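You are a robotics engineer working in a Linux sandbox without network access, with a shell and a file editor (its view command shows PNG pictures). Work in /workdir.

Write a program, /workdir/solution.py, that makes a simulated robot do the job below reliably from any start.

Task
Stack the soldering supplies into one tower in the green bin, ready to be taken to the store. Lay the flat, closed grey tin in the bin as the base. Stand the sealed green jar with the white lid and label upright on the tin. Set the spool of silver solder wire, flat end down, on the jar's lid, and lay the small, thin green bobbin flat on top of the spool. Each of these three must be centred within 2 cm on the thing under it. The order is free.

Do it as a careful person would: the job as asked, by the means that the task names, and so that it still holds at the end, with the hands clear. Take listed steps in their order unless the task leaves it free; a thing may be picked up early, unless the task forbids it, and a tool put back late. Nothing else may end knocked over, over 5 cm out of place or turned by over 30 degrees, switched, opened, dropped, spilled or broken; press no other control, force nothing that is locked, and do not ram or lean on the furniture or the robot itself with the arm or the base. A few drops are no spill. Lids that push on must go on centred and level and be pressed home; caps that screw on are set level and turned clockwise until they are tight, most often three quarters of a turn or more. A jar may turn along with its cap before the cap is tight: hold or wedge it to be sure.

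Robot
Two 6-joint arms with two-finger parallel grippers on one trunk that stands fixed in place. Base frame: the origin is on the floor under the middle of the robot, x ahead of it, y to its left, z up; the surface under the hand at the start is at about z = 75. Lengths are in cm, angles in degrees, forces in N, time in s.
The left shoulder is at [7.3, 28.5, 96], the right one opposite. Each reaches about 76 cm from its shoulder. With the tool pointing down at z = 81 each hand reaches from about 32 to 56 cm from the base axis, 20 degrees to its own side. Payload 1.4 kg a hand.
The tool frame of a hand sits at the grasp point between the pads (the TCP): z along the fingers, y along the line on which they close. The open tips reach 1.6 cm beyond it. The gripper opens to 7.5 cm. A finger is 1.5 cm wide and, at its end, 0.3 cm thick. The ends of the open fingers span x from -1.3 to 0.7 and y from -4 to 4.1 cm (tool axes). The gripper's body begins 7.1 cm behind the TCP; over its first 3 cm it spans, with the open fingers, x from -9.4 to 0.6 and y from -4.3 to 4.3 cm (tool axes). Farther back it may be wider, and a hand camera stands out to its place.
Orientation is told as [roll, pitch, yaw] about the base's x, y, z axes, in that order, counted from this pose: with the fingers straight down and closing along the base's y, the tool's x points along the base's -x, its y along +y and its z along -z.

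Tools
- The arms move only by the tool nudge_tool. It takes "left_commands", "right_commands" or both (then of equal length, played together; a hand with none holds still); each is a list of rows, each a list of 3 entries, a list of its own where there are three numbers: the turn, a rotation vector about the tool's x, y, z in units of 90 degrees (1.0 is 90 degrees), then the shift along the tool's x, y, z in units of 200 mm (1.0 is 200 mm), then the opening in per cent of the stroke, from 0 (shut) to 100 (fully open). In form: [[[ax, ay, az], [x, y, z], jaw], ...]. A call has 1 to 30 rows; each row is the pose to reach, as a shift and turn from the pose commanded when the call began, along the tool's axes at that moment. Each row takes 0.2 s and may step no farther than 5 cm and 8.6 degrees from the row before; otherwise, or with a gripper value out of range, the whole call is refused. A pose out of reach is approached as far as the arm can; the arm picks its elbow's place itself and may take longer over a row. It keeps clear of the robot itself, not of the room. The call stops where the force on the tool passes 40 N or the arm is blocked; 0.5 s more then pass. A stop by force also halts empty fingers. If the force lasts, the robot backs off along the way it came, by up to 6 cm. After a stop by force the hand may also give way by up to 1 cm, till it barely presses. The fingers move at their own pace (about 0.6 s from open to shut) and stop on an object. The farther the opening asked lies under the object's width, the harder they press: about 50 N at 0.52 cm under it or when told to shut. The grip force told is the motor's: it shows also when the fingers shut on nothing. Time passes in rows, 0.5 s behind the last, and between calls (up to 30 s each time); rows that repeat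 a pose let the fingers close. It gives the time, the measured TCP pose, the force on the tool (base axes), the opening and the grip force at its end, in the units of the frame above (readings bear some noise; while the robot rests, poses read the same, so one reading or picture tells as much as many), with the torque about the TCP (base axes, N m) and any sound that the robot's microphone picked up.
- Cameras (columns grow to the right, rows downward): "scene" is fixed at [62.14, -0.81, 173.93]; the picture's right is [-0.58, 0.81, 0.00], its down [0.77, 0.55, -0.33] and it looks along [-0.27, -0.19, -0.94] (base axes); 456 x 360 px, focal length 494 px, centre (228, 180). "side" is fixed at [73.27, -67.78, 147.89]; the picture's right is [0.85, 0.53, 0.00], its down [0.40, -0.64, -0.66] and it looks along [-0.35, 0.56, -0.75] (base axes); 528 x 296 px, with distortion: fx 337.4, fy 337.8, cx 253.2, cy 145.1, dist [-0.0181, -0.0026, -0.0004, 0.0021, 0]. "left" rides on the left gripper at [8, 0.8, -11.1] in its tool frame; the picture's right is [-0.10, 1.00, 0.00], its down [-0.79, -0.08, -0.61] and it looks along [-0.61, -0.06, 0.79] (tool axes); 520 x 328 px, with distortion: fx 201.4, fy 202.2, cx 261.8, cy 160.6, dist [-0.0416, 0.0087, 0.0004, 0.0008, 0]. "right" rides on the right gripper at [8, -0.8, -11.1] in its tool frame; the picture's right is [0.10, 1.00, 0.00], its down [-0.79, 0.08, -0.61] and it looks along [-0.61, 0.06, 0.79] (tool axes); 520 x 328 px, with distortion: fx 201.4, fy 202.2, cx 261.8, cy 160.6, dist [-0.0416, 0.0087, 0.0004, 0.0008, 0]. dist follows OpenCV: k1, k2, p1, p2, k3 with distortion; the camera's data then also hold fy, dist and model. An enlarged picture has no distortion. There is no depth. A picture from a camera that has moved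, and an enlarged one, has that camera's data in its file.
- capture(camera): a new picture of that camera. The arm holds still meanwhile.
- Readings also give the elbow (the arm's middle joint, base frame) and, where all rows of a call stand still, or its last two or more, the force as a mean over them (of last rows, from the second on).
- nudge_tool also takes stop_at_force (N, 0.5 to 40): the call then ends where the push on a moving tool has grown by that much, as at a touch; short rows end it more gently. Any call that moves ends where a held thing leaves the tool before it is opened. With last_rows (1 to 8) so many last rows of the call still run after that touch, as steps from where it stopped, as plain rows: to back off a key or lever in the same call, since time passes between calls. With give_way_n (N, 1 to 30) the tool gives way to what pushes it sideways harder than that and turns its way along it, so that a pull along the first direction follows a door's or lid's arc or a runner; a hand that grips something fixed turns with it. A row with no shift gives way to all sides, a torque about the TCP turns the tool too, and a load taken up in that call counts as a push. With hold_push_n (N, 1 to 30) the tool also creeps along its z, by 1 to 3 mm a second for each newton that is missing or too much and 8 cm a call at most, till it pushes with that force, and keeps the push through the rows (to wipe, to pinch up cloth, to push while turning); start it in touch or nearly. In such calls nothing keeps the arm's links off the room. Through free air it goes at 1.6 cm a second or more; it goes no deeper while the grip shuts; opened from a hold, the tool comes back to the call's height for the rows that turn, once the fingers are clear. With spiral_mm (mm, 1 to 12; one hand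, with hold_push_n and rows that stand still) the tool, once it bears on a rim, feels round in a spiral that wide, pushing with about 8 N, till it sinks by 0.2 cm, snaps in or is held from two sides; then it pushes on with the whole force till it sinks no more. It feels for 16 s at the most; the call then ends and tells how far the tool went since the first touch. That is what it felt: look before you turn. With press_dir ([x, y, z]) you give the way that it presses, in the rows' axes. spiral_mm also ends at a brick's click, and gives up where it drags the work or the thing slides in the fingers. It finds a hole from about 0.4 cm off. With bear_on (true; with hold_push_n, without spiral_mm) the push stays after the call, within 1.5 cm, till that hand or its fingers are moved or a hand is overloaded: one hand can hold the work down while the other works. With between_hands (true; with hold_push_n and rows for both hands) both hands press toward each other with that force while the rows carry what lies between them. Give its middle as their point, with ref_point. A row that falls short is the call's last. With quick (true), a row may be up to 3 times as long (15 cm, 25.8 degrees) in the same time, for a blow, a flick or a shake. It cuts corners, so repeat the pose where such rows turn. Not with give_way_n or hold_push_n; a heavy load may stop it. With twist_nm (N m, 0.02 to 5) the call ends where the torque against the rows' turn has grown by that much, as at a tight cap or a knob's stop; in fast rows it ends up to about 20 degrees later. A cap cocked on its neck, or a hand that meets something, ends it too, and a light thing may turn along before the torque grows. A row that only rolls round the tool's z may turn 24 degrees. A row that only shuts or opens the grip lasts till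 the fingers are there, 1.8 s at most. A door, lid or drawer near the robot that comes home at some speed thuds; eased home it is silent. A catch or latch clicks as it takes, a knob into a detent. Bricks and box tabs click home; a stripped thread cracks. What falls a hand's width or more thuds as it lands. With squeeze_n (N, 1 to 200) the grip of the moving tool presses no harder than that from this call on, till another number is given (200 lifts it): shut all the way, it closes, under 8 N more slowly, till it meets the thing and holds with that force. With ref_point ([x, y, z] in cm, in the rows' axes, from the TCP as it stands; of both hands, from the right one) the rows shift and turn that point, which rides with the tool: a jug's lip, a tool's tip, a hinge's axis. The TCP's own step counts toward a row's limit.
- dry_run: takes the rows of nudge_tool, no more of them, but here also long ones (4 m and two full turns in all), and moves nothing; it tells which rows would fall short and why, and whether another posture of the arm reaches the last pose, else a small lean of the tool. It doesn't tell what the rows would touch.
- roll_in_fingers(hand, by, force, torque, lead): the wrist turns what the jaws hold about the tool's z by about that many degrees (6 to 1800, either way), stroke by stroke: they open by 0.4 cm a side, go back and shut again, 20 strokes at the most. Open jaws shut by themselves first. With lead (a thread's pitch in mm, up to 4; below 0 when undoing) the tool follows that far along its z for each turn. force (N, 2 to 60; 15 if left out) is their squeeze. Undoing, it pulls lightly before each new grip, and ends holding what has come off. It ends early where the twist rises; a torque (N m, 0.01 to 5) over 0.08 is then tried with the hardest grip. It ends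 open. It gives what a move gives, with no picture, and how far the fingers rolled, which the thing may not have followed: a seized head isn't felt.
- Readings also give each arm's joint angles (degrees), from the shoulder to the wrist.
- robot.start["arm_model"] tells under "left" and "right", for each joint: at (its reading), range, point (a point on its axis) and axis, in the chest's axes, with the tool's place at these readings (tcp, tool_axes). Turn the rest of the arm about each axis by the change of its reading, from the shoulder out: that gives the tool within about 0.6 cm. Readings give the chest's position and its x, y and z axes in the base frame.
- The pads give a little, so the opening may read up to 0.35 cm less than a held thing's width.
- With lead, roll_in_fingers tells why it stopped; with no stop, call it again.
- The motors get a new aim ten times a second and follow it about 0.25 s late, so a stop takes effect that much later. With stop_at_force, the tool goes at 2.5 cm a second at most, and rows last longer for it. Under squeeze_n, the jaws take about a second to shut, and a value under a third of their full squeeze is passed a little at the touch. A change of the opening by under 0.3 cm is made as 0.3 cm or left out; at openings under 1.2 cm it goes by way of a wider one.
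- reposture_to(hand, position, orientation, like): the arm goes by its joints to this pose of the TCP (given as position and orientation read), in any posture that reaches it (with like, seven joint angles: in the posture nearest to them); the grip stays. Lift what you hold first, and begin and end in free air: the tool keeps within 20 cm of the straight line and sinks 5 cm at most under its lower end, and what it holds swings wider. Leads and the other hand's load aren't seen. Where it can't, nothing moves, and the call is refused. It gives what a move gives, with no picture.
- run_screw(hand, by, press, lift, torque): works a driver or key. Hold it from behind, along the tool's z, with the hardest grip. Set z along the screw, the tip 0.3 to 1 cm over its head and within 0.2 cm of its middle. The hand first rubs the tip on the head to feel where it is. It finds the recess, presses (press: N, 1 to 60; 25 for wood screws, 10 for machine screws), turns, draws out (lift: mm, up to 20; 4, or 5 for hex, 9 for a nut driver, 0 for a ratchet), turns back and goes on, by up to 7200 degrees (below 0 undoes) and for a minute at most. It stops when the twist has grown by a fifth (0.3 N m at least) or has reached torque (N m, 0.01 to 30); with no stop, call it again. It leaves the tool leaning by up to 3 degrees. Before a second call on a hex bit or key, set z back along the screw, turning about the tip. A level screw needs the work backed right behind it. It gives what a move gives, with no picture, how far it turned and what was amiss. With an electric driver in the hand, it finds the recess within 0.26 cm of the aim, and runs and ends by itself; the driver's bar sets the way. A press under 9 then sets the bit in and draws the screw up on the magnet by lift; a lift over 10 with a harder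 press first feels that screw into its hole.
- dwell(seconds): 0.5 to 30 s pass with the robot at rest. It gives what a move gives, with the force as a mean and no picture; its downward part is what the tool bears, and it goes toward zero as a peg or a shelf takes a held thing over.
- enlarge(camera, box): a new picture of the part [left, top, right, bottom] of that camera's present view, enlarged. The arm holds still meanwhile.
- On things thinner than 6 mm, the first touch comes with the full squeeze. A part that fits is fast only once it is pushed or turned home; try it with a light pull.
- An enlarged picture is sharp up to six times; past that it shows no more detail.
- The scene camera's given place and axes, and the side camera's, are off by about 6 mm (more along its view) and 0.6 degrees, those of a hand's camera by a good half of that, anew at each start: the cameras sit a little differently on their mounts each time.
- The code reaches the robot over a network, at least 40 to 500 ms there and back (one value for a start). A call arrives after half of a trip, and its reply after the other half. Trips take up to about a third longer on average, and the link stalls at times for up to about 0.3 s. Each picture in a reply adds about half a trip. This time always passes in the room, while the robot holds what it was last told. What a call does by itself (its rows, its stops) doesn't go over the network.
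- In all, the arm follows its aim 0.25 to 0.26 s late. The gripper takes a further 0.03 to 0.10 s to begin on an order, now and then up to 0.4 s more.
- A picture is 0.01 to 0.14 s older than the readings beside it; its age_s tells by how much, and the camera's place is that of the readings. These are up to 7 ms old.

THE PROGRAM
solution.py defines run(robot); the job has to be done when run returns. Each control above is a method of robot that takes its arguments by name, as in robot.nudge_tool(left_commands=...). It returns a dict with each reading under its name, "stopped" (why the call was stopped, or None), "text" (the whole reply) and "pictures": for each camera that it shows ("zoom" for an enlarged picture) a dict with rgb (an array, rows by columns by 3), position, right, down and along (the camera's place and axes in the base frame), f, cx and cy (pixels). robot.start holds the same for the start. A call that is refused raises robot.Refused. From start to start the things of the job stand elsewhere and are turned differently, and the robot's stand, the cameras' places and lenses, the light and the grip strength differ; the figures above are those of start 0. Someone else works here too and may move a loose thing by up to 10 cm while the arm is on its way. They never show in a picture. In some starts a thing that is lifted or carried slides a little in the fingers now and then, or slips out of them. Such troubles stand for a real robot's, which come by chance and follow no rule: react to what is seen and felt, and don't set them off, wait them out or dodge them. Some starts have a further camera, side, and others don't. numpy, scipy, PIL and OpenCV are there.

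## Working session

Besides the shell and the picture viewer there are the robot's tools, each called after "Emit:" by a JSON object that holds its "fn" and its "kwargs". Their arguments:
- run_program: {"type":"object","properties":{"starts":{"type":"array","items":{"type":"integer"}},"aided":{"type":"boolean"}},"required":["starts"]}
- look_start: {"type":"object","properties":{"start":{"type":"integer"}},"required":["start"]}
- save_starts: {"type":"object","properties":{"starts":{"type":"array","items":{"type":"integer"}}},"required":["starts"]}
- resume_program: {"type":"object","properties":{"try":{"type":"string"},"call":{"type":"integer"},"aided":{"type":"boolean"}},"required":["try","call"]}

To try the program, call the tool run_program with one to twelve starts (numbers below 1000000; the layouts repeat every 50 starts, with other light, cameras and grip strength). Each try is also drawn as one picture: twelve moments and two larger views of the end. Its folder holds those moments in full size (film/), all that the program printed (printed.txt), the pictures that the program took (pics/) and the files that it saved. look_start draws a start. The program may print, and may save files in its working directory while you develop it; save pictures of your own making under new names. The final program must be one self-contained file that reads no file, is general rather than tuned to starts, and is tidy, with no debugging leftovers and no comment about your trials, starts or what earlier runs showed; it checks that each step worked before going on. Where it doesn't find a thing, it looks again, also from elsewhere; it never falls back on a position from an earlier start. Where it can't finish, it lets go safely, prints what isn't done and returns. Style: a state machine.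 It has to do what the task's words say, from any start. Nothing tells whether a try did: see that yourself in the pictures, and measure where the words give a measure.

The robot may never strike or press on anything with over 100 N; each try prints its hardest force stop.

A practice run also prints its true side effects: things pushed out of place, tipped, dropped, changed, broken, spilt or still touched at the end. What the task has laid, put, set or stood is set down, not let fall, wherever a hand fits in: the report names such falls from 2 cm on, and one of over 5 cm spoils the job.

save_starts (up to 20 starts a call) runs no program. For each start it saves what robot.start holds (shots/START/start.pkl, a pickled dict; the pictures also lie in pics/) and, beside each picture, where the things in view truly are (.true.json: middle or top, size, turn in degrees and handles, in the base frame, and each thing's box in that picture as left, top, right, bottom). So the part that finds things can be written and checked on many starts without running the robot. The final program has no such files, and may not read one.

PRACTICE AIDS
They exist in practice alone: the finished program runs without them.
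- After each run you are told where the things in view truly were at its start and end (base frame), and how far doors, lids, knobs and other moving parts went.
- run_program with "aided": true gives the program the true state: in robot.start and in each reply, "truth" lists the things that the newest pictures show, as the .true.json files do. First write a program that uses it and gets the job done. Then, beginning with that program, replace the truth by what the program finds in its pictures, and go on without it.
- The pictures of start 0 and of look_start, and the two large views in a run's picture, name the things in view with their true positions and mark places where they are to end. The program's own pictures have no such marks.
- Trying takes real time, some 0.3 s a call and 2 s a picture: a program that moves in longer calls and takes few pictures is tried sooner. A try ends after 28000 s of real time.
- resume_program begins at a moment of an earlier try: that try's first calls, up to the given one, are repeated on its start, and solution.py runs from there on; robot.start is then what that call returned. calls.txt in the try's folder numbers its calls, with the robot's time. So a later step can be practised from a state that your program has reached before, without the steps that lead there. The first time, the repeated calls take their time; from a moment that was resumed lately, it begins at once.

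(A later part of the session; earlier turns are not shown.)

```bash
cd /workdir && cat src/e_plan.py
```

```text
# ---------------------------------------------------------------------------
# Planning
# ---------------------------------------------------------------------------

SHELF_SETBACK, SHELF_HEIGHTS, BENCH_DEPTH, PLATFORM_FRONT = 40.3, (101.8, 105.3), 68.0, 16.2
LEANS = np.array([-10, 0, 8, 15, 20, 25, 30, 34, 38, 41, 44, 47, 50])
RIGHTING_LEANS = np.array([-46, -42, -38, -34, -30, 44, 48, 52, 56, 60])
BIN_PLAY = 3.6  # the bin may stay this far from where it stood
RAKE_RUN_UP = 1.3  # the fingertips come down this far beside an edge that they are to push
EASY, EXTRA_MOVE = 7.0, 3.0  # costs: of a move that needs no second thought, and of making one move more
ARMS_LENGTH = 69.0  # a tin farther from an arm's base may only be drawn nearer
BANKED_STANCES = np.vstack([grid([70, 90, 105], [0], [-40, -52, -60, -64]) * side for side in (-1, 1)])
POKING_STANCES = np.vstack([grid([-30, 0, 30], [10, 25, 40], [0]), BANKED_STANCES])
SPOT_WEIGHTS = np.array([1, 1, 1, 0.15, 0.3, 0.3])
PLATFORM, MAST = Box([-9, -44.5, 78], [PLATFORM_FRONT, 44.5, 86.5]), Box([-10, -5, 80], [1, 5, 170])


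class Furniture:
    """The shelf over the back of the bench, the wall behind it, and the robot's own platform and mast."""

    def __init__(self, front):
        self.front = front
        self.solids = [Box([front + SHELF_SETBACK, -150, SHELF_HEIGHTS[0]], [200, 150, SHELF_HEIGHTS[1]]),
                       Box([front + SHELF_SETBACK + 7, -150, SHELF_HEIGHTS[1]], [200, 150, 120]),
                       Box([front + BENCH_DEPTH, -150, 0], [200, 150, 150]), PLATFORM, MAST]


class Purpose(enum.Enum):
    STACK = "set it on the tower"
    RELAY = "put it down at a better place"
    RIGHT = "stand it up"
    RAKE = "push it to where it can be gripped"
    DRAG = "draw it nearer by its lid"
    SLIDE = "slide it along the bench"


@dataclasses.dataclass
class Move:
    """A hand takes a thing, which lies at `origin`, at one spot and leaves it, at `target`, at another."""

    cost: float
    purpose: Purpose
    hand: object
    shape: Shape
    take: np.ndarray
    leave: np.ndarray
    origin: np.ndarray
    target: np.ndarray


def cheapest(moves):
    return min((move for move in moves if move and np.isfinite(move.cost)), key=lambda move: move.cost, default=None)


def displaced(spots, shift):
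    return spots + np.concatenate([shift, np.zeros_like(shift)], -1)


def opening_for(shape):
    return min(STROKE, shape.width + 2.2)


def tower_z(level):
    return BENCH_Z + BIN.floor + sum(shape.height for shape in TOWER[:level])


def lift_over(shape, foot_z):
    """How far a hand must rise from a thing to be clear of it, and to bring it over the bin's rim."""
    over_rim = BENCH_Z + BIN.height + 1.5 - foot_z if foot_z > BENCH_Z + 0.2 else 0.0
    return max(shape.height - shape.tip + 1.0, over_rim)


def gap_to(body, centres, radii):
    """Least distance from each row of spheres to a body (no more than 6 cm is told)."""
    offsets = centres - body.place
    near = (offsets[..., 2] - radii < body.shape.height + 8.5) & (
        np.hypot(offsets[..., 0], offsets[..., 1]) - radii < body.shape.radius + 6)
    points = offsets[near] @ body.pose[:3, :3]
    gaps = np.full(near.shape, 20.0)
    gaps[near] = np.min([solid.distance(points) for solid in body.shape.solids], axis=0)
    return np.minimum((gaps - radii).min(-1), 6.0)


def ways_to_hold(shape, righting):
    """Rows of: lean, distance behind the thing's middle, yaw against its own. Righting adds a quarter turn of lean."""
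    if righting:
        leans = RIGHTING_LEANS - (90 * np.sign(RIGHTING_LEANS) if shape.round else 0)
        return np.column_stack([leans, 0 * leans, (0 if shape.round else 180) * (leans > 0)])
    if shape in TOPPLED:
        return grid([0, 15, 30], [0], [0, 90, 180, 270])
    return grid(LEANS, [0, 1.5, 3.0] if shape is TIN else [0], [0])


def grip_spots(hand, shape, poses, turns=np.arange(-105, 106, 15), righting=False):
    """Spots at which a thing can be gripped (its poses x ways to hold it x yaws), and a cost for each way."""
    places = poses[:, None, None, :3, 3]
    lean, offset, turn = ways_to_hold(shape, righting).T[..., None]
    if shape.round:
        yaws = hand.bearing(places) + np.asarray(turns)
    else:
        yaws = yaw_of(poses)[:, None, None] + turn + ([0, 180] if shape is TIN else [0])
    ahead = offset + (0.3 if shape.tip > 1 else 0.1 + 0.85 * np.sin(np.radians(lean)))
    tip = max(shape.tip, 0.4 if poses[0, 2, 3] > BENCH_Z + 1 else 0.0)  # not down beside a thing that bears it
    tcp = places - ahead[..., None] * heading(yaws) + (tip + tip_depth(lean))[..., None] * UP
    return spots_at(tcp, yaws, lean), (offset / 2) ** 2


def pushed(body, contacts, shifts):
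    """Where a flat thing gets to when it is pushed at each contact by each shift: steps x pushes poses."""
    yaw, arm = np.full(len(contacts), yaw_of(body.pose)), local(body.pose, contacts)
    track = []
    for part in np.arange(1, 5) / 4:
        lever = arm[:, :1] * heading(yaw) + arm[:, 1:2] * heading(yaw + 90)
        yaw = yaw + np.degrees(np.cross(lever, shifts / 4)[:, 2] / (body.shape.radius ** 2 + dot(arm, arm)))
        lever = arm[:, :1] * heading(yaw) + arm[:, 1:2] * heading(yaw + 90)
        track.append(upright(contacts + part * shifts - lever, yaw))
    return np.array(track)


def poking_spots(tips, bearing, stances):
    """Spots that bring shut fingertips to places, in stances told as yaw against the arm's bearing, lean and bank."""
    spots = spots_at(tips, bearing + stances[:, 0], stances[:, 1], stances[:, 2])
    return displaced(spots, -FINGER_TIP[0, 1] * tool_pose(spots)[:, :3, 2])


class Layout:
    """The bench as it is, or as it would be, and what the hands can do in it."""

    def __init__(self, hands, furniture, things):
        self.hands, self.furniture, self.things = hands, furniture, things

    def without(self, *shapes):
        return Layout(self.hands, self.furniture, {s: b for s, b in self.things.items() if s not in shapes})

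    def after(self, shape, target):
        """The layout once a thing has gone to a target, with all that is in it."""
        motion = target @ inverse(self.things[shape].pose)
        changed = {s: Body(s, motion @ b.pose, b.doubt) for s, b in self.things.items()
                   if s is shape or (shape is BIN and self.in_bin(b.place))}
        return Layout(self.hands, self.furniture, self.things | changed)

    def in_bin(self, place):
        return BIN in self.things and (abs(local(self.things[BIN].pose, place)[:2]) < BIN.inner).all()

    def under(self, place):
        """The things that bear one standing at a place."""
        return [s for s, b in self.things.items() if s in TOWER and b.place[2] + s.height < place[2] + 0.5
                and gap_to(b, np.array([[*place[:2], b.middle[2]]]), 0.0) < 0.5]

    def over(self, shape):
        """The things that stand on one, the topmost first."""
        above = [s for s, b in self.things.items() if s in TOWER and shape in self.under(b.place)]
        return sorted(above, key=lambda s: -self.things[s].place[2])

    def room_round(self, shape, poses):
        """Distance from a thing at each pose to the nearest other thing."""
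        centres = carry(poses, shape.spheres[:, :3])
        gaps = [gap_to(body, centres, shape.spheres[:, 3]) for body in self.without(shape).things.values()]
        return np.min([np.full(centres.shape[:-2], 6.0)] + gaps, axis=0)

    def slack(self, hand, spots, opening, touching=()):
        """What each spot has to spare (cm) in reach and in distance from everything about."""
        poses = tool_pose(spots)
        slack = 1.5 * (Posture(hand.base, poses).spare + hand.leeway)
        within = slack > -1
        if not within.any():
            return slack
        posture = Posture(hand.base, poses[within])
        centres, radii = posture.spheres(hand.side, opening)
        gripper, rest = slice(2 * len(FINGER_SPHERES) + len(PALM_SPHERES)), slice(2 * len(FINGER_SPHERES), None)
        guarded = PLATFORM.distance(posture.as_read(centres[:, gripper], hand.bias)) - radii[gripper]
        radii[rest] += 0.4
        gaps = [slack[within], 2 * (centres[:, rest, 2] - radii[rest] - BENCH_Z).min(1),
                guarded.min(1) + hand.leeway - 0.5]  # the robot keeps off its own body by its readings
        gaps += [(solid.distance(centres) - radii).min(1) - 0.3 for solid in self.furniture.solids]
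        for shape, body in self.things.items():
            part = rest if shape in touching else slice(None)
            gaps.append(gap_to(body, centres[:, part], radii[part]) + (0.6 if shape in touching else -0.15))
        slack[within] = np.min(gaps, axis=0)
        return slack

    def strain(self, hand, spots, shifts, opening, touching=()):
        """The cost of using each spot at all the given shifts from it; endless where one is not possible."""
        slack = np.full(len(spots), 9.0)
        for shift in shifts:
            alive = slack > 0
            slack[alive] = np.minimum(slack[alive], self.slack(hand, displaced(spots, shift)[alive], opening, touching))
        roll = Posture(hand.base, tool_pose(spots)).roll
        cost = ((spots[:, 4] - 20) / 22) ** 2 + (roll / 65) ** 2 + 1.5 * np.maximum(2.0 - slack, 0) ** 2
        for spot in hand.bad_spots:
            cost += 5 * np.exp(-((wrap(spots - spot) * SPOT_WEIGHTS) ** 2).sum(1) / 25)
        return np.where(slack > 0, cost + (0.4 if hand.parked else 0.0), np.inf)

    # -- taking and leaving ---------------------------------------------------

    def grip_strain(self, hand, shape, spots, place):
        lift = lift_over(shape, place[2])
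        shifts = [part * lift * UP for part in ((0, 1, 0.5) if lift > 3 else (0, 1))]
        return self.without(shape).strain(hand, spots, shifts, opening_for(shape), self.under(place))

    def grips(self, hand, shape, poses, **options):
        """For each pose of a thing and each way to hold it: the best spot's cost, and that spot."""
        spots, cost = grip_spots(hand, shape, poses, **options)
        cost = cost + self.grip_strain(hand, shape, spots.reshape(-1, 6), poses[0, :3, 3]).reshape(spots.shape[:3])
        return cost.min(2), np.take_along_axis(spots, cost.argmin(2)[..., None, None], 2)[:, :, 0]

    def transfer(self, purpose, shape, targets, extra, **options):
        """The best way to take a thing from where it is to one of the targets, each of which has an extra cost."""
        moves, origin, righting = [], self.things[shape].pose, purpose is Purpose.RIGHT
        for hand in self.hands:
            take_cost, take = self.grips(hand, shape, origin[None], righting=righting)
            if np.isfinite(take_cost).any() and len(targets):
                load = shape.twin if righting else shape
                leave_cost, leave = self.without(shape).grips(hand, load, targets, righting=righting, **options)
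                cost = take_cost + leave_cost + extra[:, None]
                i, way = np.unravel_index(cost.argmin(), cost.shape)
                moves.append(Move(cost[i, way], purpose, hand, shape, take[0, way], leave[i, way], origin, targets[i]))
        return cheapest(moves)

    def leaving_spot(self, move):
        """The spot that sets the load, as it now sits in the fingers, level on its target; or None."""
        hand, place = move.hand, move.target[:3, 3]
        if self.without(*self.under(place)).room_round(move.shape, move.target[None])[0] < 0:
            return None
        turn, tilt = grid([0, -5, 5] if move.shape is TIN else [0, -12, 12, -24, 24], np.arange(-21, 22, 1.5)).T
        spots = spots_at(np.zeros(3), move.leave[3] + turn, spot_of(inverse(hand.grip))[4] + tilt)
        spots[:, :3] = place - (tool_pose(spots) @ hand.grip)[:, :3, 3]
        for margin in (0.0, 0.7):
            cost = self.grip_strain(hand, move.shape, displaced(spots, margin * UP), place)
            cost += (tilt / 2.5) ** 2 + (turn / turn.max()) ** 2
            if np.isfinite(cost).any():
                return spots[cost.argmin()]
        return None

    # -- the tower's site -----------------------------------------------------

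    def building_cost(self, places, level):
        """The cost of setting down everything from a level up, for a tower at each place."""
        bare = self.without(*TOWER)
        total = np.zeros(len(places))
        for level in range(level, len(TOWER)):
            poses = upright(np.column_stack([places[:, :2], np.full(len(places), tower_z(level))]))
            costs = [bare.grips(hand, TOWER[level], poses, turns=[-30, 0, 30])[0] for hand in self.hands]
            total += np.min(costs, (0, 2))
        return total

    def targets(self, level):
        """Poses at which the thing of a level may be left, and what each costs for the rest of the tower."""
        if level:
            return upright([*self.things[TOWER[level - 1]].place[:2], tower_z(level)])[None], np.zeros(1)
        offsets, yaws = grid([-3.4, -1.7, 0], [-2.2, 0, 2.2], [BIN.floor]), np.arange(-60.0, 61, 10)
        poses = upright(offsets[:, None], yaws)
        corners = carry(poses, grid([-5, 5], [-2.75, 2.75], [0]))
        room = (BIN.inner - abs(corners[..., :2])).min((2, 3))
        later = self.building_cost(carry(self.things[BIN].pose, offsets), 1) + 0.08 * dot(offsets, offsets)
        cost = later[:, None] + 2.5 * np.maximum(1.8 - room, 0) ** 2
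        usable = (room > 0.7) & np.isfinite(cost)
        return self.things[BIN].pose @ poses[usable], cost[usable]

    def leaving_costs(self, level):
        """For each hand and each way to hold the thing of a level, the cost of building on from there."""
        targets, later = self.targets(level)
        if not len(targets):
            return np.full((len(self.hands), 1), np.inf)
        return np.array([(self.grips(hand, TOWER[level], targets)[0] + later[:, None]).min(0) for hand in self.hands])

    def stack(self, level):
        targets, later = self.targets(level)
        return self.transfer(Purpose.STACK, TOWER[level], targets, later - min(later, default=0))

    def site_cost(self, level):
        if level:
            return self.building_cost(self.things[TOWER[level - 1]].place[None], level)[0]
        return self.without(*TOWER).leaving_costs(0).min()

    def bin_shift(self, level, home):
        """Where to slide the bin so that the tower is within easy reach; None if it is well where it is."""
        best_cost, best = self.site_cost(level) - (12 if level else 7), None
        pose = self.things[BIN].pose
        for pull, aside in [(3.0, 0), (2.6, 1.5), (2.6, -1.5), *grid([6, 9, 12, 15], [0, 3, -3])]:
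            shift = np.array([-pull, aside, 0.0])
            cost = 0.25 * np.linalg.norm(shift) + (5 if np.linalg.norm(pose[:3, 3] + shift - home) > BIN_PLAY else 0)
            if cost < best_cost and pose[0, 3] - pull - 12 > self.furniture.front and self.without(*TOWER).slide(shift):
                cost += 1.5 * len(self.in_bins_way(shift)) + self.after(BIN, shifted(pose, shift)).site_cost(level)
< truncated lines 287-318 >
...BIN].place] + ([later.origin[:3, 3], later.target[:3, 3]] if later else []):
            places = places[(abs(places - middle)[:, :2] > [shape.radius + 14, shape.radius + 11]).any(1)]
        if later:
            ends = Posture(later.hand.base, tool_pose([later.take, later.leave]))
            centres, radii = ends.spheres(later.hand.side, STROKE)
            gaps = cdist(places + shape.height / 2 * UP, centres.reshape(-1, 3)) - np.tile(radii, 2)
            places = places[gaps.min(1) > shape.radius + 3.5]
        return places

    def put_away(self, move):
        """The move, changed so that the load goes onto the nearest free part of the bench; or None."""
        places = self.free_places(move.shape)
        poses = upright(places, move.hand.bearing(places))
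        cost = np.linalg.norm(places - move.hand.pose[:3, 3], axis=1)
        cost += 3 * (6 - self.room_round(move.shape, poses)) ** 2
        for target in poses[np.argsort(cost)[:40]]:
            leave = spots_at(target[:3, 3], yaw_of(target), move.leave[4])
            other = dataclasses.replace(move, purpose=Purpose.RELAY, leave=leave, target=target)
            if self.leaving_spot(other) is not None:
                return other
        return None

    def spare_poses(self, shape, hand, turns, later=None):
        """The best poses for a thing on free parts of the bench within a hand's easy reach, and their costs."""
        places = self.free_places(shape, later)
        poses = upright(places[:, None], hand.bearing(places)[:, None] + turns).reshape(-1, 4, 4)
        room, places = self.room_round(shape, poses), poses[:, :3, 3]
        way = np.linalg.norm(places - self.things[shape].place, axis=1)
        cost = 0.06 * way + 0.3 * (6 - room) ** 2 + 0.3 * np.maximum(abs(hand.distance(places) - 48) - 10, 0)
        best = [i for i in np.argsort(cost) if room[i] > 2 and way[i] > 3][:40 * len(turns)]
        return poses[best], cost[best]

    def relay(self, shape, later=None, onward=None):
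        """The best way to put a thing on a free part of the bench; `onward` holds its leaving costs, if known."""
        if onward is None:
            onward = np.array([[0.3 * np.linalg.norm(self.things[BIN].place - hand.base)] for hand in self.hands])
            onward -= onward.min()
        builder, onward = min(zip(self.hands, onward), key=lambda pair: pair[1].min())
        poses, cost = self.spare_poses(shape, builder, [-50, -25, 0, 25, 50] if shape is TIN else [0], later)
        if not len(poses):
            return None
        onward = (self.grips(builder, shape, poses, turns=[-30, 0, 30])[0] + onward).min(1)
        return self.transfer(Purpose.RELAY, shape, poses, cost + onward, turns=[-40, 0, 40])

    def stand_up(self, shape):
        return cheapest(self.transfer(Purpose.RIGHT, shape, *self.spare_poses(shape, hand, [0])) for hand in self.hands)

    def righting(self, shape):
        """The best way to stand a toppled thing up, or to lay it so that this can be done."""
        options = [self.stand_up(shape)]
        for hand in self.hands:
            poses, cost = self.spare_poses(shape, hand, [-135, -90, 90, 135, 180])
            if len(poses):
                onward = self.grips(hand, shape, poses, righting=True)[0].min(1)
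                move = self.transfer(Purpose.RELAY, shape, poses, cost + onward - min(onward.min(), 50))
                then = move and self.after(shape, move.target).stand_up(shape)
                options.append(then and dataclasses.replace(move, cost=EXTRA_MOVE + 0.3 * move.cost + then.cost))
        return cheapest(options)

    def ease(self, poses):
        """The most slack that any grip has on the tin at each pose, up to what is ample."""
        best, heights = [], np.outer([0, lift_over(TIN, BENCH_Z)], UP)
        for hand in self.hands:
            spots = displaced(grip_spots(hand, TIN, poses)[0][:, 4::3, :, None], heights)
            slack = self.without(TIN).slack(hand, spots.reshape(-1, 6), opening_for(TIN))
            best.append(slack.reshape(len(poses), -1, 2).min(2).max(1))
        return np.minimum(np.max(best, axis=0), 3.5)

    def progress(self, track):
        """For each track of the tin's poses: its ease at the end, and, if it is clear, how much better that end is."""
        ends = np.concatenate([self.things[TIN].pose[None], track[-1]])
        ease, room = self.ease(ends), self.room_round(TIN, ends)
        distance = np.min([hand.distance(ends[:, :3, 3]) for hand in self.hands], axis=0)
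        merit = ease + 0.4 * room - 0.35 * np.maximum(distance, 54)
        clear = (self.room_round(TIN, track).min(0) > min(1.0, room[0])) & (ends[1:, 0, 3] > self.furniture.front + 8)
        return ease[1:], (merit[1:] - merit[0]) * clear

    def rake(self):
        """The best way to push or hook the tin, with shut fingers, toward where it can be gripped."""
        tin = self.things[TIN]
        rim = np.vstack([grid([-4.1, -2, 0, 2, 4.1], [s * 2.75], [0], [s * 90], [-25, 0, 25], [2.5, 5, 8])
                         for s in (-1, 1)]
                        + [grid([s * 5], [-1.4, 1.4], [0], [90 - s * 90], [-25, 0, 25], [2.5, 5, 8]) for s in (-1, 1)])
        contacts, outward = carry(tin.pose, rim[:, :3]), yaw_of(tin.pose) + rim[:, 3]
        ways, lengths = -heading(outward + rim[:, 4]), rim[:, 5:]
        track = pushed(tin, contacts, ways * lengths)
        slant = abs(wrap(yaw_of(track[-1]) - yaw_of(tin.pose)) - rim[:, 4])
        ease, gain = self.progress(track)
        useful = (slant < 36) & (gain > 0.7) & ((ease > 1.5) | (track[-1, :, 0, 3] < tin.place[0] + 0.3))
        moves = []
        for hand in self.hands:
            bearing = hand.bearing(tin.place)
            usable = useful & ((hand.distance(tin.place) < ARMS_LENGTH) | (abs(wrap(outward - bearing)) < 72))
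            if not usable.any():
                continue
            i, k = grid(np.flatnonzero(usable), range(len(POKING_STANCES))).astype(int).T
            spots = poking_spots((contacts - RAKE_RUN_UP * ways)[i] + 0.6 * UP, bearing, POKING_STANCES[k])
            shifts = (ways * (lengths + RAKE_RUN_UP))[i]
            cost = self.strain(hand, spots, [0 * UP, 2.5 * UP, shifts / 2, shifts], 0.0, [TIN])
            cost += (0.25 * lengths[:, 0] + (slant / 25) ** 2 - 1.2 * gain)[i] + (spots[:, 5] / 55) ** 4
            n = cost.argmin()
            moves.append(Move(cost[n], Purpose.RAKE, hand, TIN, spots[n], displaced(spots[n], shifts[n]),
                              tin.pose, track[-1, i[n]]))
        return cheapest(moves)

    def drag(self):
        """The best way to draw the tin nearer with the flat of a finger on its lid, which slips part of the way."""
        tin, moves = self.things[TIN], []
        lid = grid(np.linspace(-4.4, 4.4, 17), np.linspace(-2.2, 2.2, 9), [TIN.height + 0.3])
        turn, length = grid([-40, -20, 0, 20, 40], [4.5, 8]).T
        i, k = grid(range(len(lid)), range(len(BANKED_STANCES))).astype(int).T
        for hand in self.hands:
            bearing = hand.bearing(tin.place)
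            shifts = -length[:, None] * heading(bearing + turn)
            track = upright(tin.place + np.multiply.outer([0.25, 0.5, 0.75], shifts), yaw_of(tin.pose))
            _, gain = self.progress(track)
            spots = poking_spots(carry(tin.pose, lid)[i], bearing, BANKED_STANCES[k])
            for j in np.flatnonzero(gain > 0.7):
                way = (unit(shifts[j]) @ tin.pose[:3, :3])[:2]
                to_edge = (([5, 2.75] - np.sign(way) * lid[:, :2]) / np.maximum(abs(way), 1e-3)).min(1)
                cost = self.strain(hand, spots, [0 * UP, 1.2 * UP, shifts[j]], 0.0, [TIN]) - 1.2 * gain[j]
                cost += 10 * np.maximum(3 - to_edge, 0)[i] + 0.3 * np.maximum(52 - abs(spots[:, 5]), 0)
                n = cost.argmin()
                moves.append(Move(cost[n], Purpose.DRAG, hand, TIN, spots[n], displaced(spots[n], shifts[j]),
                                  tin.pose, track[1, j]))
        return cheapest(moves)

    def prepare_site(self, level, home):
        """The next step in bringing the bin within reach, if that is needed."""
        shift = self.bin_shift(level, home)
        if shift is None:
            return None
        blockers = self.in_bins_way(shift)
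        move = None if blockers else self.slide(shift)
        if not move and not blockers:
            blockers = [s for s in TOWER[level:] if s in self.things and self.without(s).slide(shift)]
        return move or cheapest(self.relay(s, self.without(*TOWER).slide(shift)) for s in blockers)

    def fetch(self, level):
        """The best way to take the thing of a level: straight to the tower, or else to a better place first."""
        direct = self.stack(level)
        if direct and direct.cost < EASY:
            return direct
        onward = self.leaving_costs(level) - min(self.targets(level)[1], default=0) + EXTRA_MOVE
        return cheapest([direct, self.relay(TOWER[level], onward=onward)])

    def next_move(self, level):
        """What to do next toward setting down the thing of a level; None if nothing helps."""
        clutter = [s for below in TOWER[:level + 1] for s in self.over(below) if s in TOWER[level + 1:]]
        if clutter:
            return self.relay(clutter[0])
        best = self.fetch(level)
        if best and best.cost < EASY:
            return best
        helpers = [self.rake() or self.drag()] if TOWER[level] is TIN else []
        for other in (s for s in TOWER[level + 1:] if s in self.things):
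            freed = self.without(other).fetch(level)
            if freed and (not best or freed.cost + EXTRA_MOVE < best.cost):
                helpers.append(self.relay(other, freed))
        options = [best]
        for move in filter(None, helpers):
            then = self.after(move.shape, move.target).fetch(level)
            cost = EXTRA_MOVE + 0.3 * max(move.cost, 0) + 0.2 * move.shape.weight + (then.cost if then else 50)
            options.append(dataclasses.replace(move, cost=cost))
        return cheapest(options)

    # -- ways through the air -------------------------------------------------

    def flight_slack(self, hand, spots):
        """Slack at each spot with the load and the other arm counted in, and the height of the lowest part."""
        poses = tool_pose(spots)
        layout = self.without(hand.load)
        slack = layout.slack(hand, spots, hand.opening)
        centres, radii = Posture(hand.base, poses).spheres(hand.side, hand.opening)
        lowest = (centres[..., 2] - radii).min(1)
        if hand.load:
            load = carry(poses @ hand.grip, hand.load.spheres[:, :3])
            slack = np.minimum(slack, layout.room_round(hand.load, poses @ hand.grip))
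            lowest = np.minimum(lowest, (load[..., 2] - hand.load.spheres[:, 3]).min(1))
        other = next(h for h in self.hands if h is not hand)
        parts, sizes = other.spheres()
        big, bigger = radii > 1.35, sizes > 1.35
        apart = cdist(centres[:, big].reshape(-1, 3), parts[bigger]) - sizes[bigger]
        apart = (apart.min(1).reshape(len(spots), -1) - radii[big]).min(1) - 2.5
        return np.min([slack, apart, lowest - BENCH_Z], axis=0), lowest

    def route(self, hand, goal):
        """Spots that lead a hand to a goal, well clear of everything and, where it can be, above it; or None."""
        start = spot_of(hand.pose)
        nodes = [start, goal]
        for end in (start, goal):
            away = -heading(np.array([end[3], hand.bearing(end[:3])]))
            nodes += [displaced(end, lift * UP) for lift in (2, 4, 6, 9, 12, 15)]
            nodes += [displaced(end, lift * UP + back * way)
                      for lift, back, way in itertools.product([0, 3, 6, 9, 13], [5, 11], away)]
        random = np.random.default_rng(0)
        between = start + random.uniform(0, 1, (160, 1)) * (goal - start)
        between += random.normal(0, 1, between.shape) * [7, 7, 0, 20, 8, 0] - [3, 0, 0, 0, 0, 0]
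        between[:, 2] = random.uniform(83, 97, len(between))
        nodes = np.vstack([nodes, between])
        slack, _ = self.flight_slack(hand, nodes)
        start_slack, goal_slack = slack[:2]
        nodes = nodes[(slack > 0.3) | (np.arange(len(nodes)) < 2)][:110]
        length = cdist(nodes * SPOT_WEIGHTS, nodes * SPOT_WEIGHTS) + 1e-3

        def toll(slack, lowest):
            return 1 + 0.8 * np.maximum(3 - slack, 0) ** 2 + 0.5 * np.clip(BENCH_Z + 8 - lowest, 0, 3)

        def true_cost(i, j):
            spots = np.linspace(nodes[i], nodes[j], int(length[i, j] / 0.8) + 2)
            slack, lowest = self.flight_slack(hand, spots)
            from_start, from_goal = cdist(nodes[:2] * SPOT_WEIGHTS, spots * SPOT_WEIGHTS)
            least = np.minimum(start_slack + 0.15 * from_start, goal_slack + 0.15 * from_goal) - 0.5
            return np.inf if (slack < np.minimum(least, 0.3)).any() else 3 + length[i, j] * toll(slack, lowest).mean()

        node_toll = np.minimum(toll(*self.flight_slack(hand, nodes)), 4)
        cost = 3 + length * (0.8 + 0.25 * (node_toll[:, None] + node_toll))
        checked = np.zeros(cost.shape, bool)
        for _ in range(700):
            total, before = dijkstra(cost, indices=1, return_predecessors=True)
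            if not np.isfinite(total[0]):
                break
            path = [0]
            while path[-1] != 1:
                path.append(before[path[-1]])
            fresh = [(i, j) for i, j in zip(path, path[1:]) if not checked[i, j]]
            if not fresh:
                return nodes[path[1:]]
            for i, j in fresh:
                cost[i, j] = cost[j, i] = true_cost(i, j)
                checked[i, j] = checked[j, i] = True
            cost[~checked] *= 1.003
        return None

    def vantage(self, hand, spot, lift):
        """A spot about so far above another and, if need be, behind it, from which its hand can look there."""
        lift = max(lift, BENCH_Z + JAR.height + 2.0 - (spot[2] - tip_depth(spot[4])))
        more, back, lean = grid([-3, 0, 2, 4], [1, 4, 7, 10, 14, 18], [0, -8, -16, 8]).T
        places = spot[:3] + (lift + more[:, None]) * UP - back[:, None] * heading(hand.bearing(spot[:3]))
        spots = spots_at(places, spot[3], spot[4] + lean, spot[5])
        slack, lowest = self.flight_slack(hand, spots)
        cost = 0.3 * back + 0.3 * abs(more) + 0.15 * abs(lean) + np.maximum(3 - slack, 0) ** 2
        return spots[(cost + 1.2 * np.maximum(BENCH_Z + JAR.height + 1.5 - lowest, 0)).argmin()]

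    def way_out(self, hand):
        """A spot near a hand, mostly above it, at which it has more room."""
        spot = spot_of(hand.pose)
        lift, back = grid([-1.5, 0.1, 2, 4], [0, 3]).T
        spots = displaced(spot, lift[:, None] * UP - back[:, None] * heading(hand.bearing(spot[:3])))
        slack, _ = self.flight_slack(hand, spots)
        return spots[(np.minimum(slack, 3) - 0.1 * abs(lift - 2) - 0.4 * back).argmax()]
```

```bash
cd /workdir && cat src/f_hand.py src/d_arm.py; sed -n 1,40p src/a_geom.py
```

```text
# ---------------------------------------------------------------------------
# Driving a hand
# ---------------------------------------------------------------------------

TOOL_AT_ZERO = np.diag([-1.0, 1.0, -1.0])
MOST_ROWS, MOST_TURN = 30, 6.5
SQUEEZE = 40.0
JOINT_STIFFNESS = np.array([8000, 8000, 8000, 1000, 1000, 1000])  # N cm per radian
JOINT_FRICTION = np.radians([0.2, 0.75, 0.55, 0.4, 0.35, 0.3])  # how far each joint trails for it
BIAS_SPREAD = np.diag(np.r_[np.radians([0.6, 0.6, 1.0, 2.0, 2.0, 2.0]), 0.8, 0.8, 0.8] ** 2)


class Trouble(Exception):
    """A step did not go as it should have."""


class Hand:
    """One arm. `read` is the tool's pose by the motors, `aim` the commanded one, `pose` where it truly is."""

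    def __init__(self, robot, name):
        self.robot, self.name = robot, name
        self.side = 1 if name == "left" else -1
        chest = np.array(robot.start["chest position"])
        self.stand = chest + np.array(robot.start["arm_model"][name]["point"][0]) * [1, 1, 0]
        self.bias = np.zeros(9)  # errors of the six joints' readings, and a shift of the whole arm
        self.bias_spread = BIAS_SPREAD
        self.mount = None  # the camera's pose on the tool
        self.checked_at = None  # the pose read when a picture last confirmed the bias
        self.load, self.grip = None, None  # what it holds, and that thing's pose in the tool's frame
        self.parked = False
        self.adrift = False  # whether the robot may count its rows from another command than `aim`
        self.bad_spots = []  # where it has met with trouble
        self.leeway = 0.0  # how much of the margin to the ends of its reach it may use up
        self.take_readings(robot.start)
        self.aim, self.jaw = self.read, STROKE

    def take_readings(self, reply):
        self.read = np.eye(4)
        turn = Rotation.from_euler("xyz", reply[f"{self.name}_orientation"], degrees=True)
        self.read[:3] = np.column_stack([turn.as_matrix() @ TOOL_AT_ZERO, reply[f"{self.name}_position"]])
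        self.opening = reply[f"{self.name}_width"]

    @property
    def holding(self):
        return self.load is not None and any(-1.5 < self.opening - width < 0.8 for width in self.load.widths)

    def bearing(self, places):
        way = places - self.base
        return np.degrees(np.arctan2(way[..., 1], way[..., 0]))

    def distance(self, places):
        return np.linalg.norm((places - self.base)[..., :2], axis=-1)

    def spheres(self):
        centres, radii = Posture(self.base, self.pose[None]).spheres(self.side, self.opening)
        return centres[0], radii

    # -- where it truly is ----------------------------------------------------

    def jacobian(self, read):
        return Posture(self.stand, read[None]).jacobians()[0]

    def effect_of_bias(self, read):
        return np.hstack([self.jacobian(read), np.eye(6, 3)])

    @property
    def base(self):
        return self.stand + self.bias[6:]

    @property
    def pose(self):
        return twisted(self.read, self.effect_of_bias(self.read) @ self.bias)

    def reading_for(self, pose):
        read = pose
        for _ in range(3):
            read = twisted(pose, -self.effect_of_bias(read) @ self.bias)
        return read

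    @property
    def doubt(self):
        """How far off `pose` may be, in cm and in degrees."""
        if self.checked_at is None:
            return 0.6, 4.0
        way, turn = gap_between(self.checked_at, self.read)
        return min(0.15 + 0.01 * way + 0.006 * turn, 0.6), min(0.4 + 0.02 * way + 0.02 * turn, 2.0)

    def correct(self, twist):
        """Explains an error seen in the pose by the likeliest change of the bias."""
        effect = self.effect_of_bias(self.read)
        gain = self.bias_spread @ effect.T @ np.linalg.inv(effect @ self.bias_spread @ effect.T)
        self.bias += gain @ twist
        self.bias_spread = (np.eye(9) - gain @ effect) @ self.bias_spread + 0.1 * BIAS_SPREAD
        self.checked_at = self.read

    # -- moving ---------------------------------------------------------------

    def play(self, aims, pace, **options):
        """Commands the poses one after the other, with as many rows between them as the pace asks for."""
        path = [self.aim]
        for aim in aims:
            start, (way, turn) = path[-1], gap_between(path[-1], aim)
            count = int(max(way / (1.3 * pace), turn / (1.25 * MOST_TURN))) + 1
            path += [twisted(start, (k + 1) / count * twist_between(start, aim)) for k in range(count)]
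        for first in range(1, len(path), MOST_ROWS):
            some = path[first:first + MOST_ROWS]
            steps = inverse(self.aim) @ np.array(some)
            turns = Rotation.from_matrix(steps[:, :3, :3]).as_rotvec(degrees=True)
            rows = [[(turn / 90).tolist(), (step[:3, 3] / 20).tolist(), 100 * self.jaw / STROKE]
                    for turn, step in zip(turns, steps)]
            reply = self.robot.nudge_tool(**{f"{self.name}_commands": rows}, **options)
            self.take_readings(reply)
            self.aim = self.read if reply["stopped"] else some[-1]
            self.adrift |= "out of reach" in reply["text"]
            if reply["stopped"]:
                self.bad_spots.append(spot_of(self.pose))
                raise Trouble(f"the {self.name} arm {reply['stopped']}")
            if self.load and not self.holding:
                raise Trouble(f"the {self.load.name} has left the fingers")

    def sag(self, jacobian):
        """How far the load's weight holds each joint back."""
        return jacobian[2] * (self.load.weight if self.load else 0.0) / JOINT_STIFFNESS

    def leads(self, reads):
        """How far the command must be ahead at each of these readings, for the load and the joints' friction."""
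        jacobian = self.jacobian(self.read)
        drag = np.linalg.pinv(jacobian) @ twist_between(self.read, self.aim) - self.sag(jacobian)
        for before, read in zip([self.read, *reads], reads):
            jacobian = self.jacobian(read)
            drag = drag + 2 * np.linalg.pinv(jacobian) @ twist_between(before, read)
            drag = np.clip(drag, -JOINT_FRICTION, JOINT_FRICTION)
            yield jacobian @ (self.sag(jacobian) + drag)

    def readings_along(self, spots, pace):
        corners = np.vstack([spot_of(self.pose), spots])
        legs = np.diff(corners, axis=0)
        rows = np.maximum(np.linalg.norm(legs[:, :3], axis=1) / pace, np.linalg.norm(legs[:, 3:], axis=1) / MOST_TURN)
        marks = np.r_[0, np.cumsum(np.ceil(rows + 1e-6))]
        times = np.unique(np.r_[0.3, np.arange(1, marks[-1] + 1), marks[-1] - 0.3])
        path = tool_pose(np.column_stack([np.interp(times, marks, column) for column in corners.T]))
        return [self.reading_for(pose) for pose in path]

    def follow(self, spots, pace):
        """Goes through the spots in free air, at so many cm a row."""
        self.parked = False
        reads = self.readings_along(spots, pace)
        self.play([twisted(read, lead) for read, lead in zip(reads, self.leads(reads))], pace)
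        way, turn = gap_between(reads[-1], self.read)
        if self.adrift or way > 1.6 or turn > 4:
            self.fall_short_of(reads[-1])

    def go_on(self, spot, pace):
        """Goes on the same way as last, with the lead that the command has proved to need."""
        lead, reads = twist_between(self.read, self.aim), self.readings_along(spot, pace)
        self.play([twisted(read, lead) for read in reads], pace)
        if self.adrift:
            self.fall_short_of(reads[-1])

    def fall_short_of(self, read):
        """The robot's command stays behind by as much as the arm could not follow."""
        self.aim, self.adrift = twisted(self.aim, twist_between(read, self.read)), False

    def shift(self, shift, pace=1.0):
        self.follow(displaced(spot_of(self.pose), shift), pace)

    def bear_down(self, spot):
        """Hands the load's weight over to what is under it; tells how far above the spot the hand comes to rest."""
        jacobian = self.jacobian(self.read)
        aim = twisted(shifted(self.aim, spot[:3] - self.pose[:3, 3]), -jacobian @ self.sag(jacobian))
        for depth in (0.5, 0.9, 1.3, 1.8):
            self.play([shifted(aim, -depth * UP)], 0.35)
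            above = self.pose[2, 3] - spot[2]
            if above + depth + 0.2 * self.load.weight > 0.45:
                break
        self.play([shifted(aim, (above + 0.4) * UP)], 0.6)  # fingertips that press would drag the support as they open
        return above

    def set_jaws(self, opening):
        self.jaw = opening
        self.play([self.aim], 1.0, squeeze_n=SQUEEZE)

    # -- its camera -----------------------------------------------------------

    def view(self, tint):
        """A new picture, placed in the tool's frame."""
        view = View(self.robot.capture(camera=self.name)["pictures"][self.name], tint)
        view.pose = inverse(self.read) @ view.pose if self.mount is None else self.mount
        if self.mount is None:
            fingers = view.fit(FINGERS, np.eye(4), (0.6, 0.6, 0.6, 0.35, 0.35, 0.35))
            if fingers.match > 0.7:
                view.pose = self.mount = inverse(fingers.pose) @ view.pose
        for side in (-1, 1):
            view.blank((FINGER_HULL + [0, self.opening / 2, 0]) * [1, side, 1], 2)
        view.blank(PALM_HULL, 4)
        return view

    def examine_load(self, view):
        """Finds in such a picture how the load now sits in the fingers."""
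        pads = np.array([0, 0, 0.8])
        down = -self.pose[2, :3] * [1, 0, 1]
        best = view.fit(self.load, self.grip, (0.15, 0.1, 0.15, 1.5, 1.5, 1.5), slack=0.2, hinge=pads)
        match, closeness = max(best.match + 0.1, 0.7), best.closeness + 0.05
        for sunk, tilt in grid([0, 0.6, 1.2], [0, -12, 12]) if match < 0.98 else []:
            start = nudged(np.r_[sunk * down, 0, np.radians(tilt), 0], pads) @ self.grip
            body = view.fit(self.load, start, (0.5, 0.1, 0.5, 1.5, 8, 1.5), slack=0.4, hinge=pads)
            if body.confirmed and body.match > match and body.closeness > closeness:
                best, closeness = body, body.closeness
        if best.confirmed:
            self.grip = best.pose
        return best


# ---------------------------------------------------------------------------
# The arms: kinematics and outer shape
# ---------------------------------------------------------------------------

STROKE = 7.5
SHOULDER_OFFSET, UPPER_ARM, FOREARM, FOREARM_BEND = 2.0, 26.4, 25.22, 13.76
WRIST_LINK, WRIST_IN_TOOL = 7.4, np.array([-4.4, 0.0, -16.63])
LONGEST_STRETCH = 50.7
FINGER_TIP = np.array([[0.65, 1.6], [-0.45, 1.55]])  # its two corners: tool x, z

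# Spheres that stand for a finger: tool x, distance outside its pad, tool z, radius.
FINGER_SPHERES = np.array([
    [0.45, 0.15, 1.4, 0.2], [-0.35, 0.15, 1.35, 0.2], [0.35, 0.2, 0.6, 0.3], [-1.0, 0.2, 0.6, 0.3],
    [0.3, 0.3, -0.3, 0.4], [-1.8, 0.3, -0.3, 0.4], [0.2, 0.4, -1.3, 0.5], [-1.2, 0.4, -1.3, 0.5],
    [-2.6, 0.4, -1.3, 0.5], [0.0, 0.6, -2.4, 0.75], [-1.7, 0.6, -2.4, 0.7], [-3.3, 0.6, -2.4, 0.7],
    [-0.2, 0.9, -3.7, 1.05], [-2.4, 0.9, -3.7, 1.0], [-4.6, 0.9, -3.7, 1.0], [-0.4, 1.2, -5.4, 1.4],
    [-3.0, 1.2, -5.4, 1.3], [-5.5, 1.2, -5.4, 1.3], [-7.9, 1.2, -5.6, 1.3]])
# Spheres for the gripper's body and the camera on its stalk (left hand): tool x, y, z, radius.
PALM_SPHERES = np.vstack([
    grid([-8.2, -5.7, -3.1, -0.6], [-3.1, 0, 3.1], [-8.4], [1.7]), grid([-2.4, -0.4], [-2, 0, 2], [-6.5], [1.0]),
    grid([-4.4], [0], [-12, -15, -18], [3.2]), grid([0.5, 2, 3.5, 5, 6.5], [0.6], [-12.2], [0.9]),
    [[-8.0, 0, -11, 2.0], [8.7, 0.85, -12.0, 1.8]]])
# Spheres for the wrist's motors: outward, sideways, along the link from the wrist's middle, radius.
WRIST_SPHERES = np.vstack([grid([5.7, 8.6], [-1.3, 1.3], [-1.4, 1.4], [2.1]),
                           [[3.0, 0, -4.5, 2.6], [0, 0, -7.4, 4.2]]])
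# Corners that enclose a finger (y counted from its pad) and the gripper's body.
FINGER_HULL = np.array([[0.65, 0, 1.6], [-0.6, 0, 1.6], [0.65, 0.3, 1.6], [0.62, 2.4, -5.2], [0.62, 2.4, -6.4],
                        [0.62, 0, -6.4], [-6.0, 0, -4.5], [-7.6, 0, -6.4], [-2.4, 0, -0.2]])
PALM_HULL = grid([-9.4, 0.6], [-6.2, 6.2], [-10, -6.8])


def tip_depth(lean):
    """How far the fingertips reach below the TCP."""
    lean = np.radians(np.asarray(lean))[..., None]
    return (FINGER_TIP[:, 0] * np.sin(lean) + FINGER_TIP[:, 1] * np.cos(lean)).max(-1)


class Posture:
    """The joints of an arm for a stack of tool poses."""

    def __init__(self, base, poses):
        self.poses = poses
        x, z = poses[:, :3, 0], poses[:, :3, 2]
        self.wrist = carry(poses, WRIST_IN_TOOL[None])[:, 0]
        out = unit((self.wrist - base) * [1, 1, 0])
        self.hinge = np.cross(UP, out)
        self.link = unit(z - dot(z, self.hinge)[:, None] * self.hinge)
        self.knuckle = np.cross(self.link, self.hinge)
        self.cuff = self.wrist - WRIST_LINK * self.link
        self.base, self.shoulder = base, base + SHOULDER_OFFSET * out
        span = self.cuff - self.shoulder
        self.stretch = np.linalg.norm(span, axis=1)

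        def corner(a, b, opposite):
            return np.degrees(np.arccos(np.clip((a * a + b * b - opposite ** 2) / (2 * a * b), -1, 1)))

        def pitch(v):
            return np.degrees(np.arctan2(dot(v, out), v[:, 2]))

        lift = pitch(span) - corner(UPPER_ARM, self.stretch, FOREARM)
        bend = 180 - corner(UPPER_ARM, FOREARM, self.stretch) + FOREARM_BEND
        nod = wrap(pitch(self.link) - lift - bend)
        swing = np.degrees(np.arcsin(np.clip(dot(z, self.hinge), -1, 1)))
        self.roll = np.degrees(np.arctan2(dot(np.cross(x, -self.knuckle), z), dot(x, -self.knuckle)))
        lift_rad = np.radians(lift)[:, None]
        self.elbow = self.shoulder + UPPER_ARM * (np.sin(lift_rad) * out + np.cos(lift_rad) * UP)
        self.spare_angle = np.min([lift + 40, 118 - lift, 170 - bend, 88 - abs(nod), 80 - abs(swing),
                                   118 - abs(self.roll)], axis=0)

    @property
    def spare(self):
        """How far inside its reach the arm is (about cm; below zero it cannot get there)."""
        return np.minimum(LONGEST_STRETCH - self.stretch, (self.spare_angle - 3) / 4)

    def spheres(self, side, opening):
        """Centres (poses x spheres x 3) and radii; the fingers' spheres come first."""
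        finger = FINGER_SPHERES + [0, opening / 2, 0, 0]
        hand = np.vstack([finger, finger * [1, -1, 1, 1], PALM_SPHERES * [1, side, 1, 1]])
        wrist = carry(frame(self.knuckle, self.hinge, self.link, self.wrist), WRIST_SPHERES[:, :3])
        part = np.linspace(0, 0.8, 5)[:, None]
        links = [self.elbow[:, None] + part * (end - self.elbow)[:, None] for end in (self.cuff, self.shoulder)]
        centres = np.concatenate([carry(self.poses, hand[:, :3]), wrist, links[0], links[1][:, 1:4]], axis=1)
        return centres, np.r_[hand[:, 3], WRIST_SPHERES[:, 3], 7.0, 7.0, 6.2, 5.4, 4.6, 4.5, 4.5, 4.5]

    def jacobians(self):
        """Shift and turn of each tool pose for a turn of each joint."""
        axes = np.stack(np.broadcast_arrays(UP, *[self.hinge] * 3, self.knuckle, self.poses[:, :3, 2]), 1)
        points = np.stack(np.broadcast_arrays(self.base, self.shoulder, self.elbow, self.cuff, *[self.wrist] * 2), 1)
        return np.concatenate([np.cross(axes, self.poses[:, None, :3, 3] - points), axes], 2).swapaxes(1, 2)

    def as_read(self, points, bias):
        """Where motors with this bias take points of the hand (poses x points x 3) to be."""
        shift, turn = np.split((self.jacobians() @ bias[:6])[:, None], 2, axis=2)
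        return points - bias[6:] - shift - np.cross(turn, points - self.poses[:, None, :3, 3])
"""Stacks the tin, the jar, the spool and the bobbin into one tower in the green bin.

The things are found by fitting their known shapes to the pictures, which also tell where the hands truly are.
A planner picks each move from the layout as last seen, and a state machine carries it out and checks it.
"""
import contextlib
import dataclasses
import enum
import functools
import itertools

import cv2
import numpy as np
from scipy.sparse.csgraph import dijkstra
from scipy.spatial.distance import cdist
from scipy.spatial.transform import Rotation

# ---------------------------------------------------------------------------
# Geometry (cm, degrees; poses are 4 x 4 matrices in the base frame)
# ---------------------------------------------------------------------------

BENCH_Z = 75.0
UP = np.array([0.0, 0.0, 1.0])
TWIST_UNITS = np.repeat([1.0, np.pi / 180], 3)


def unit(v):
    return v / np.maximum(np.linalg.norm(v, axis=-1, keepdims=True), 1e-9)


def dot(a, b):
    return (a * b).sum(-1)


def wrap(angle, period=360.0):
    return (angle + period / 2) % period - period / 2


def ramp(x, low, high):
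    return np.clip((x - low) / (high - low), 0.0, 1.0)
```

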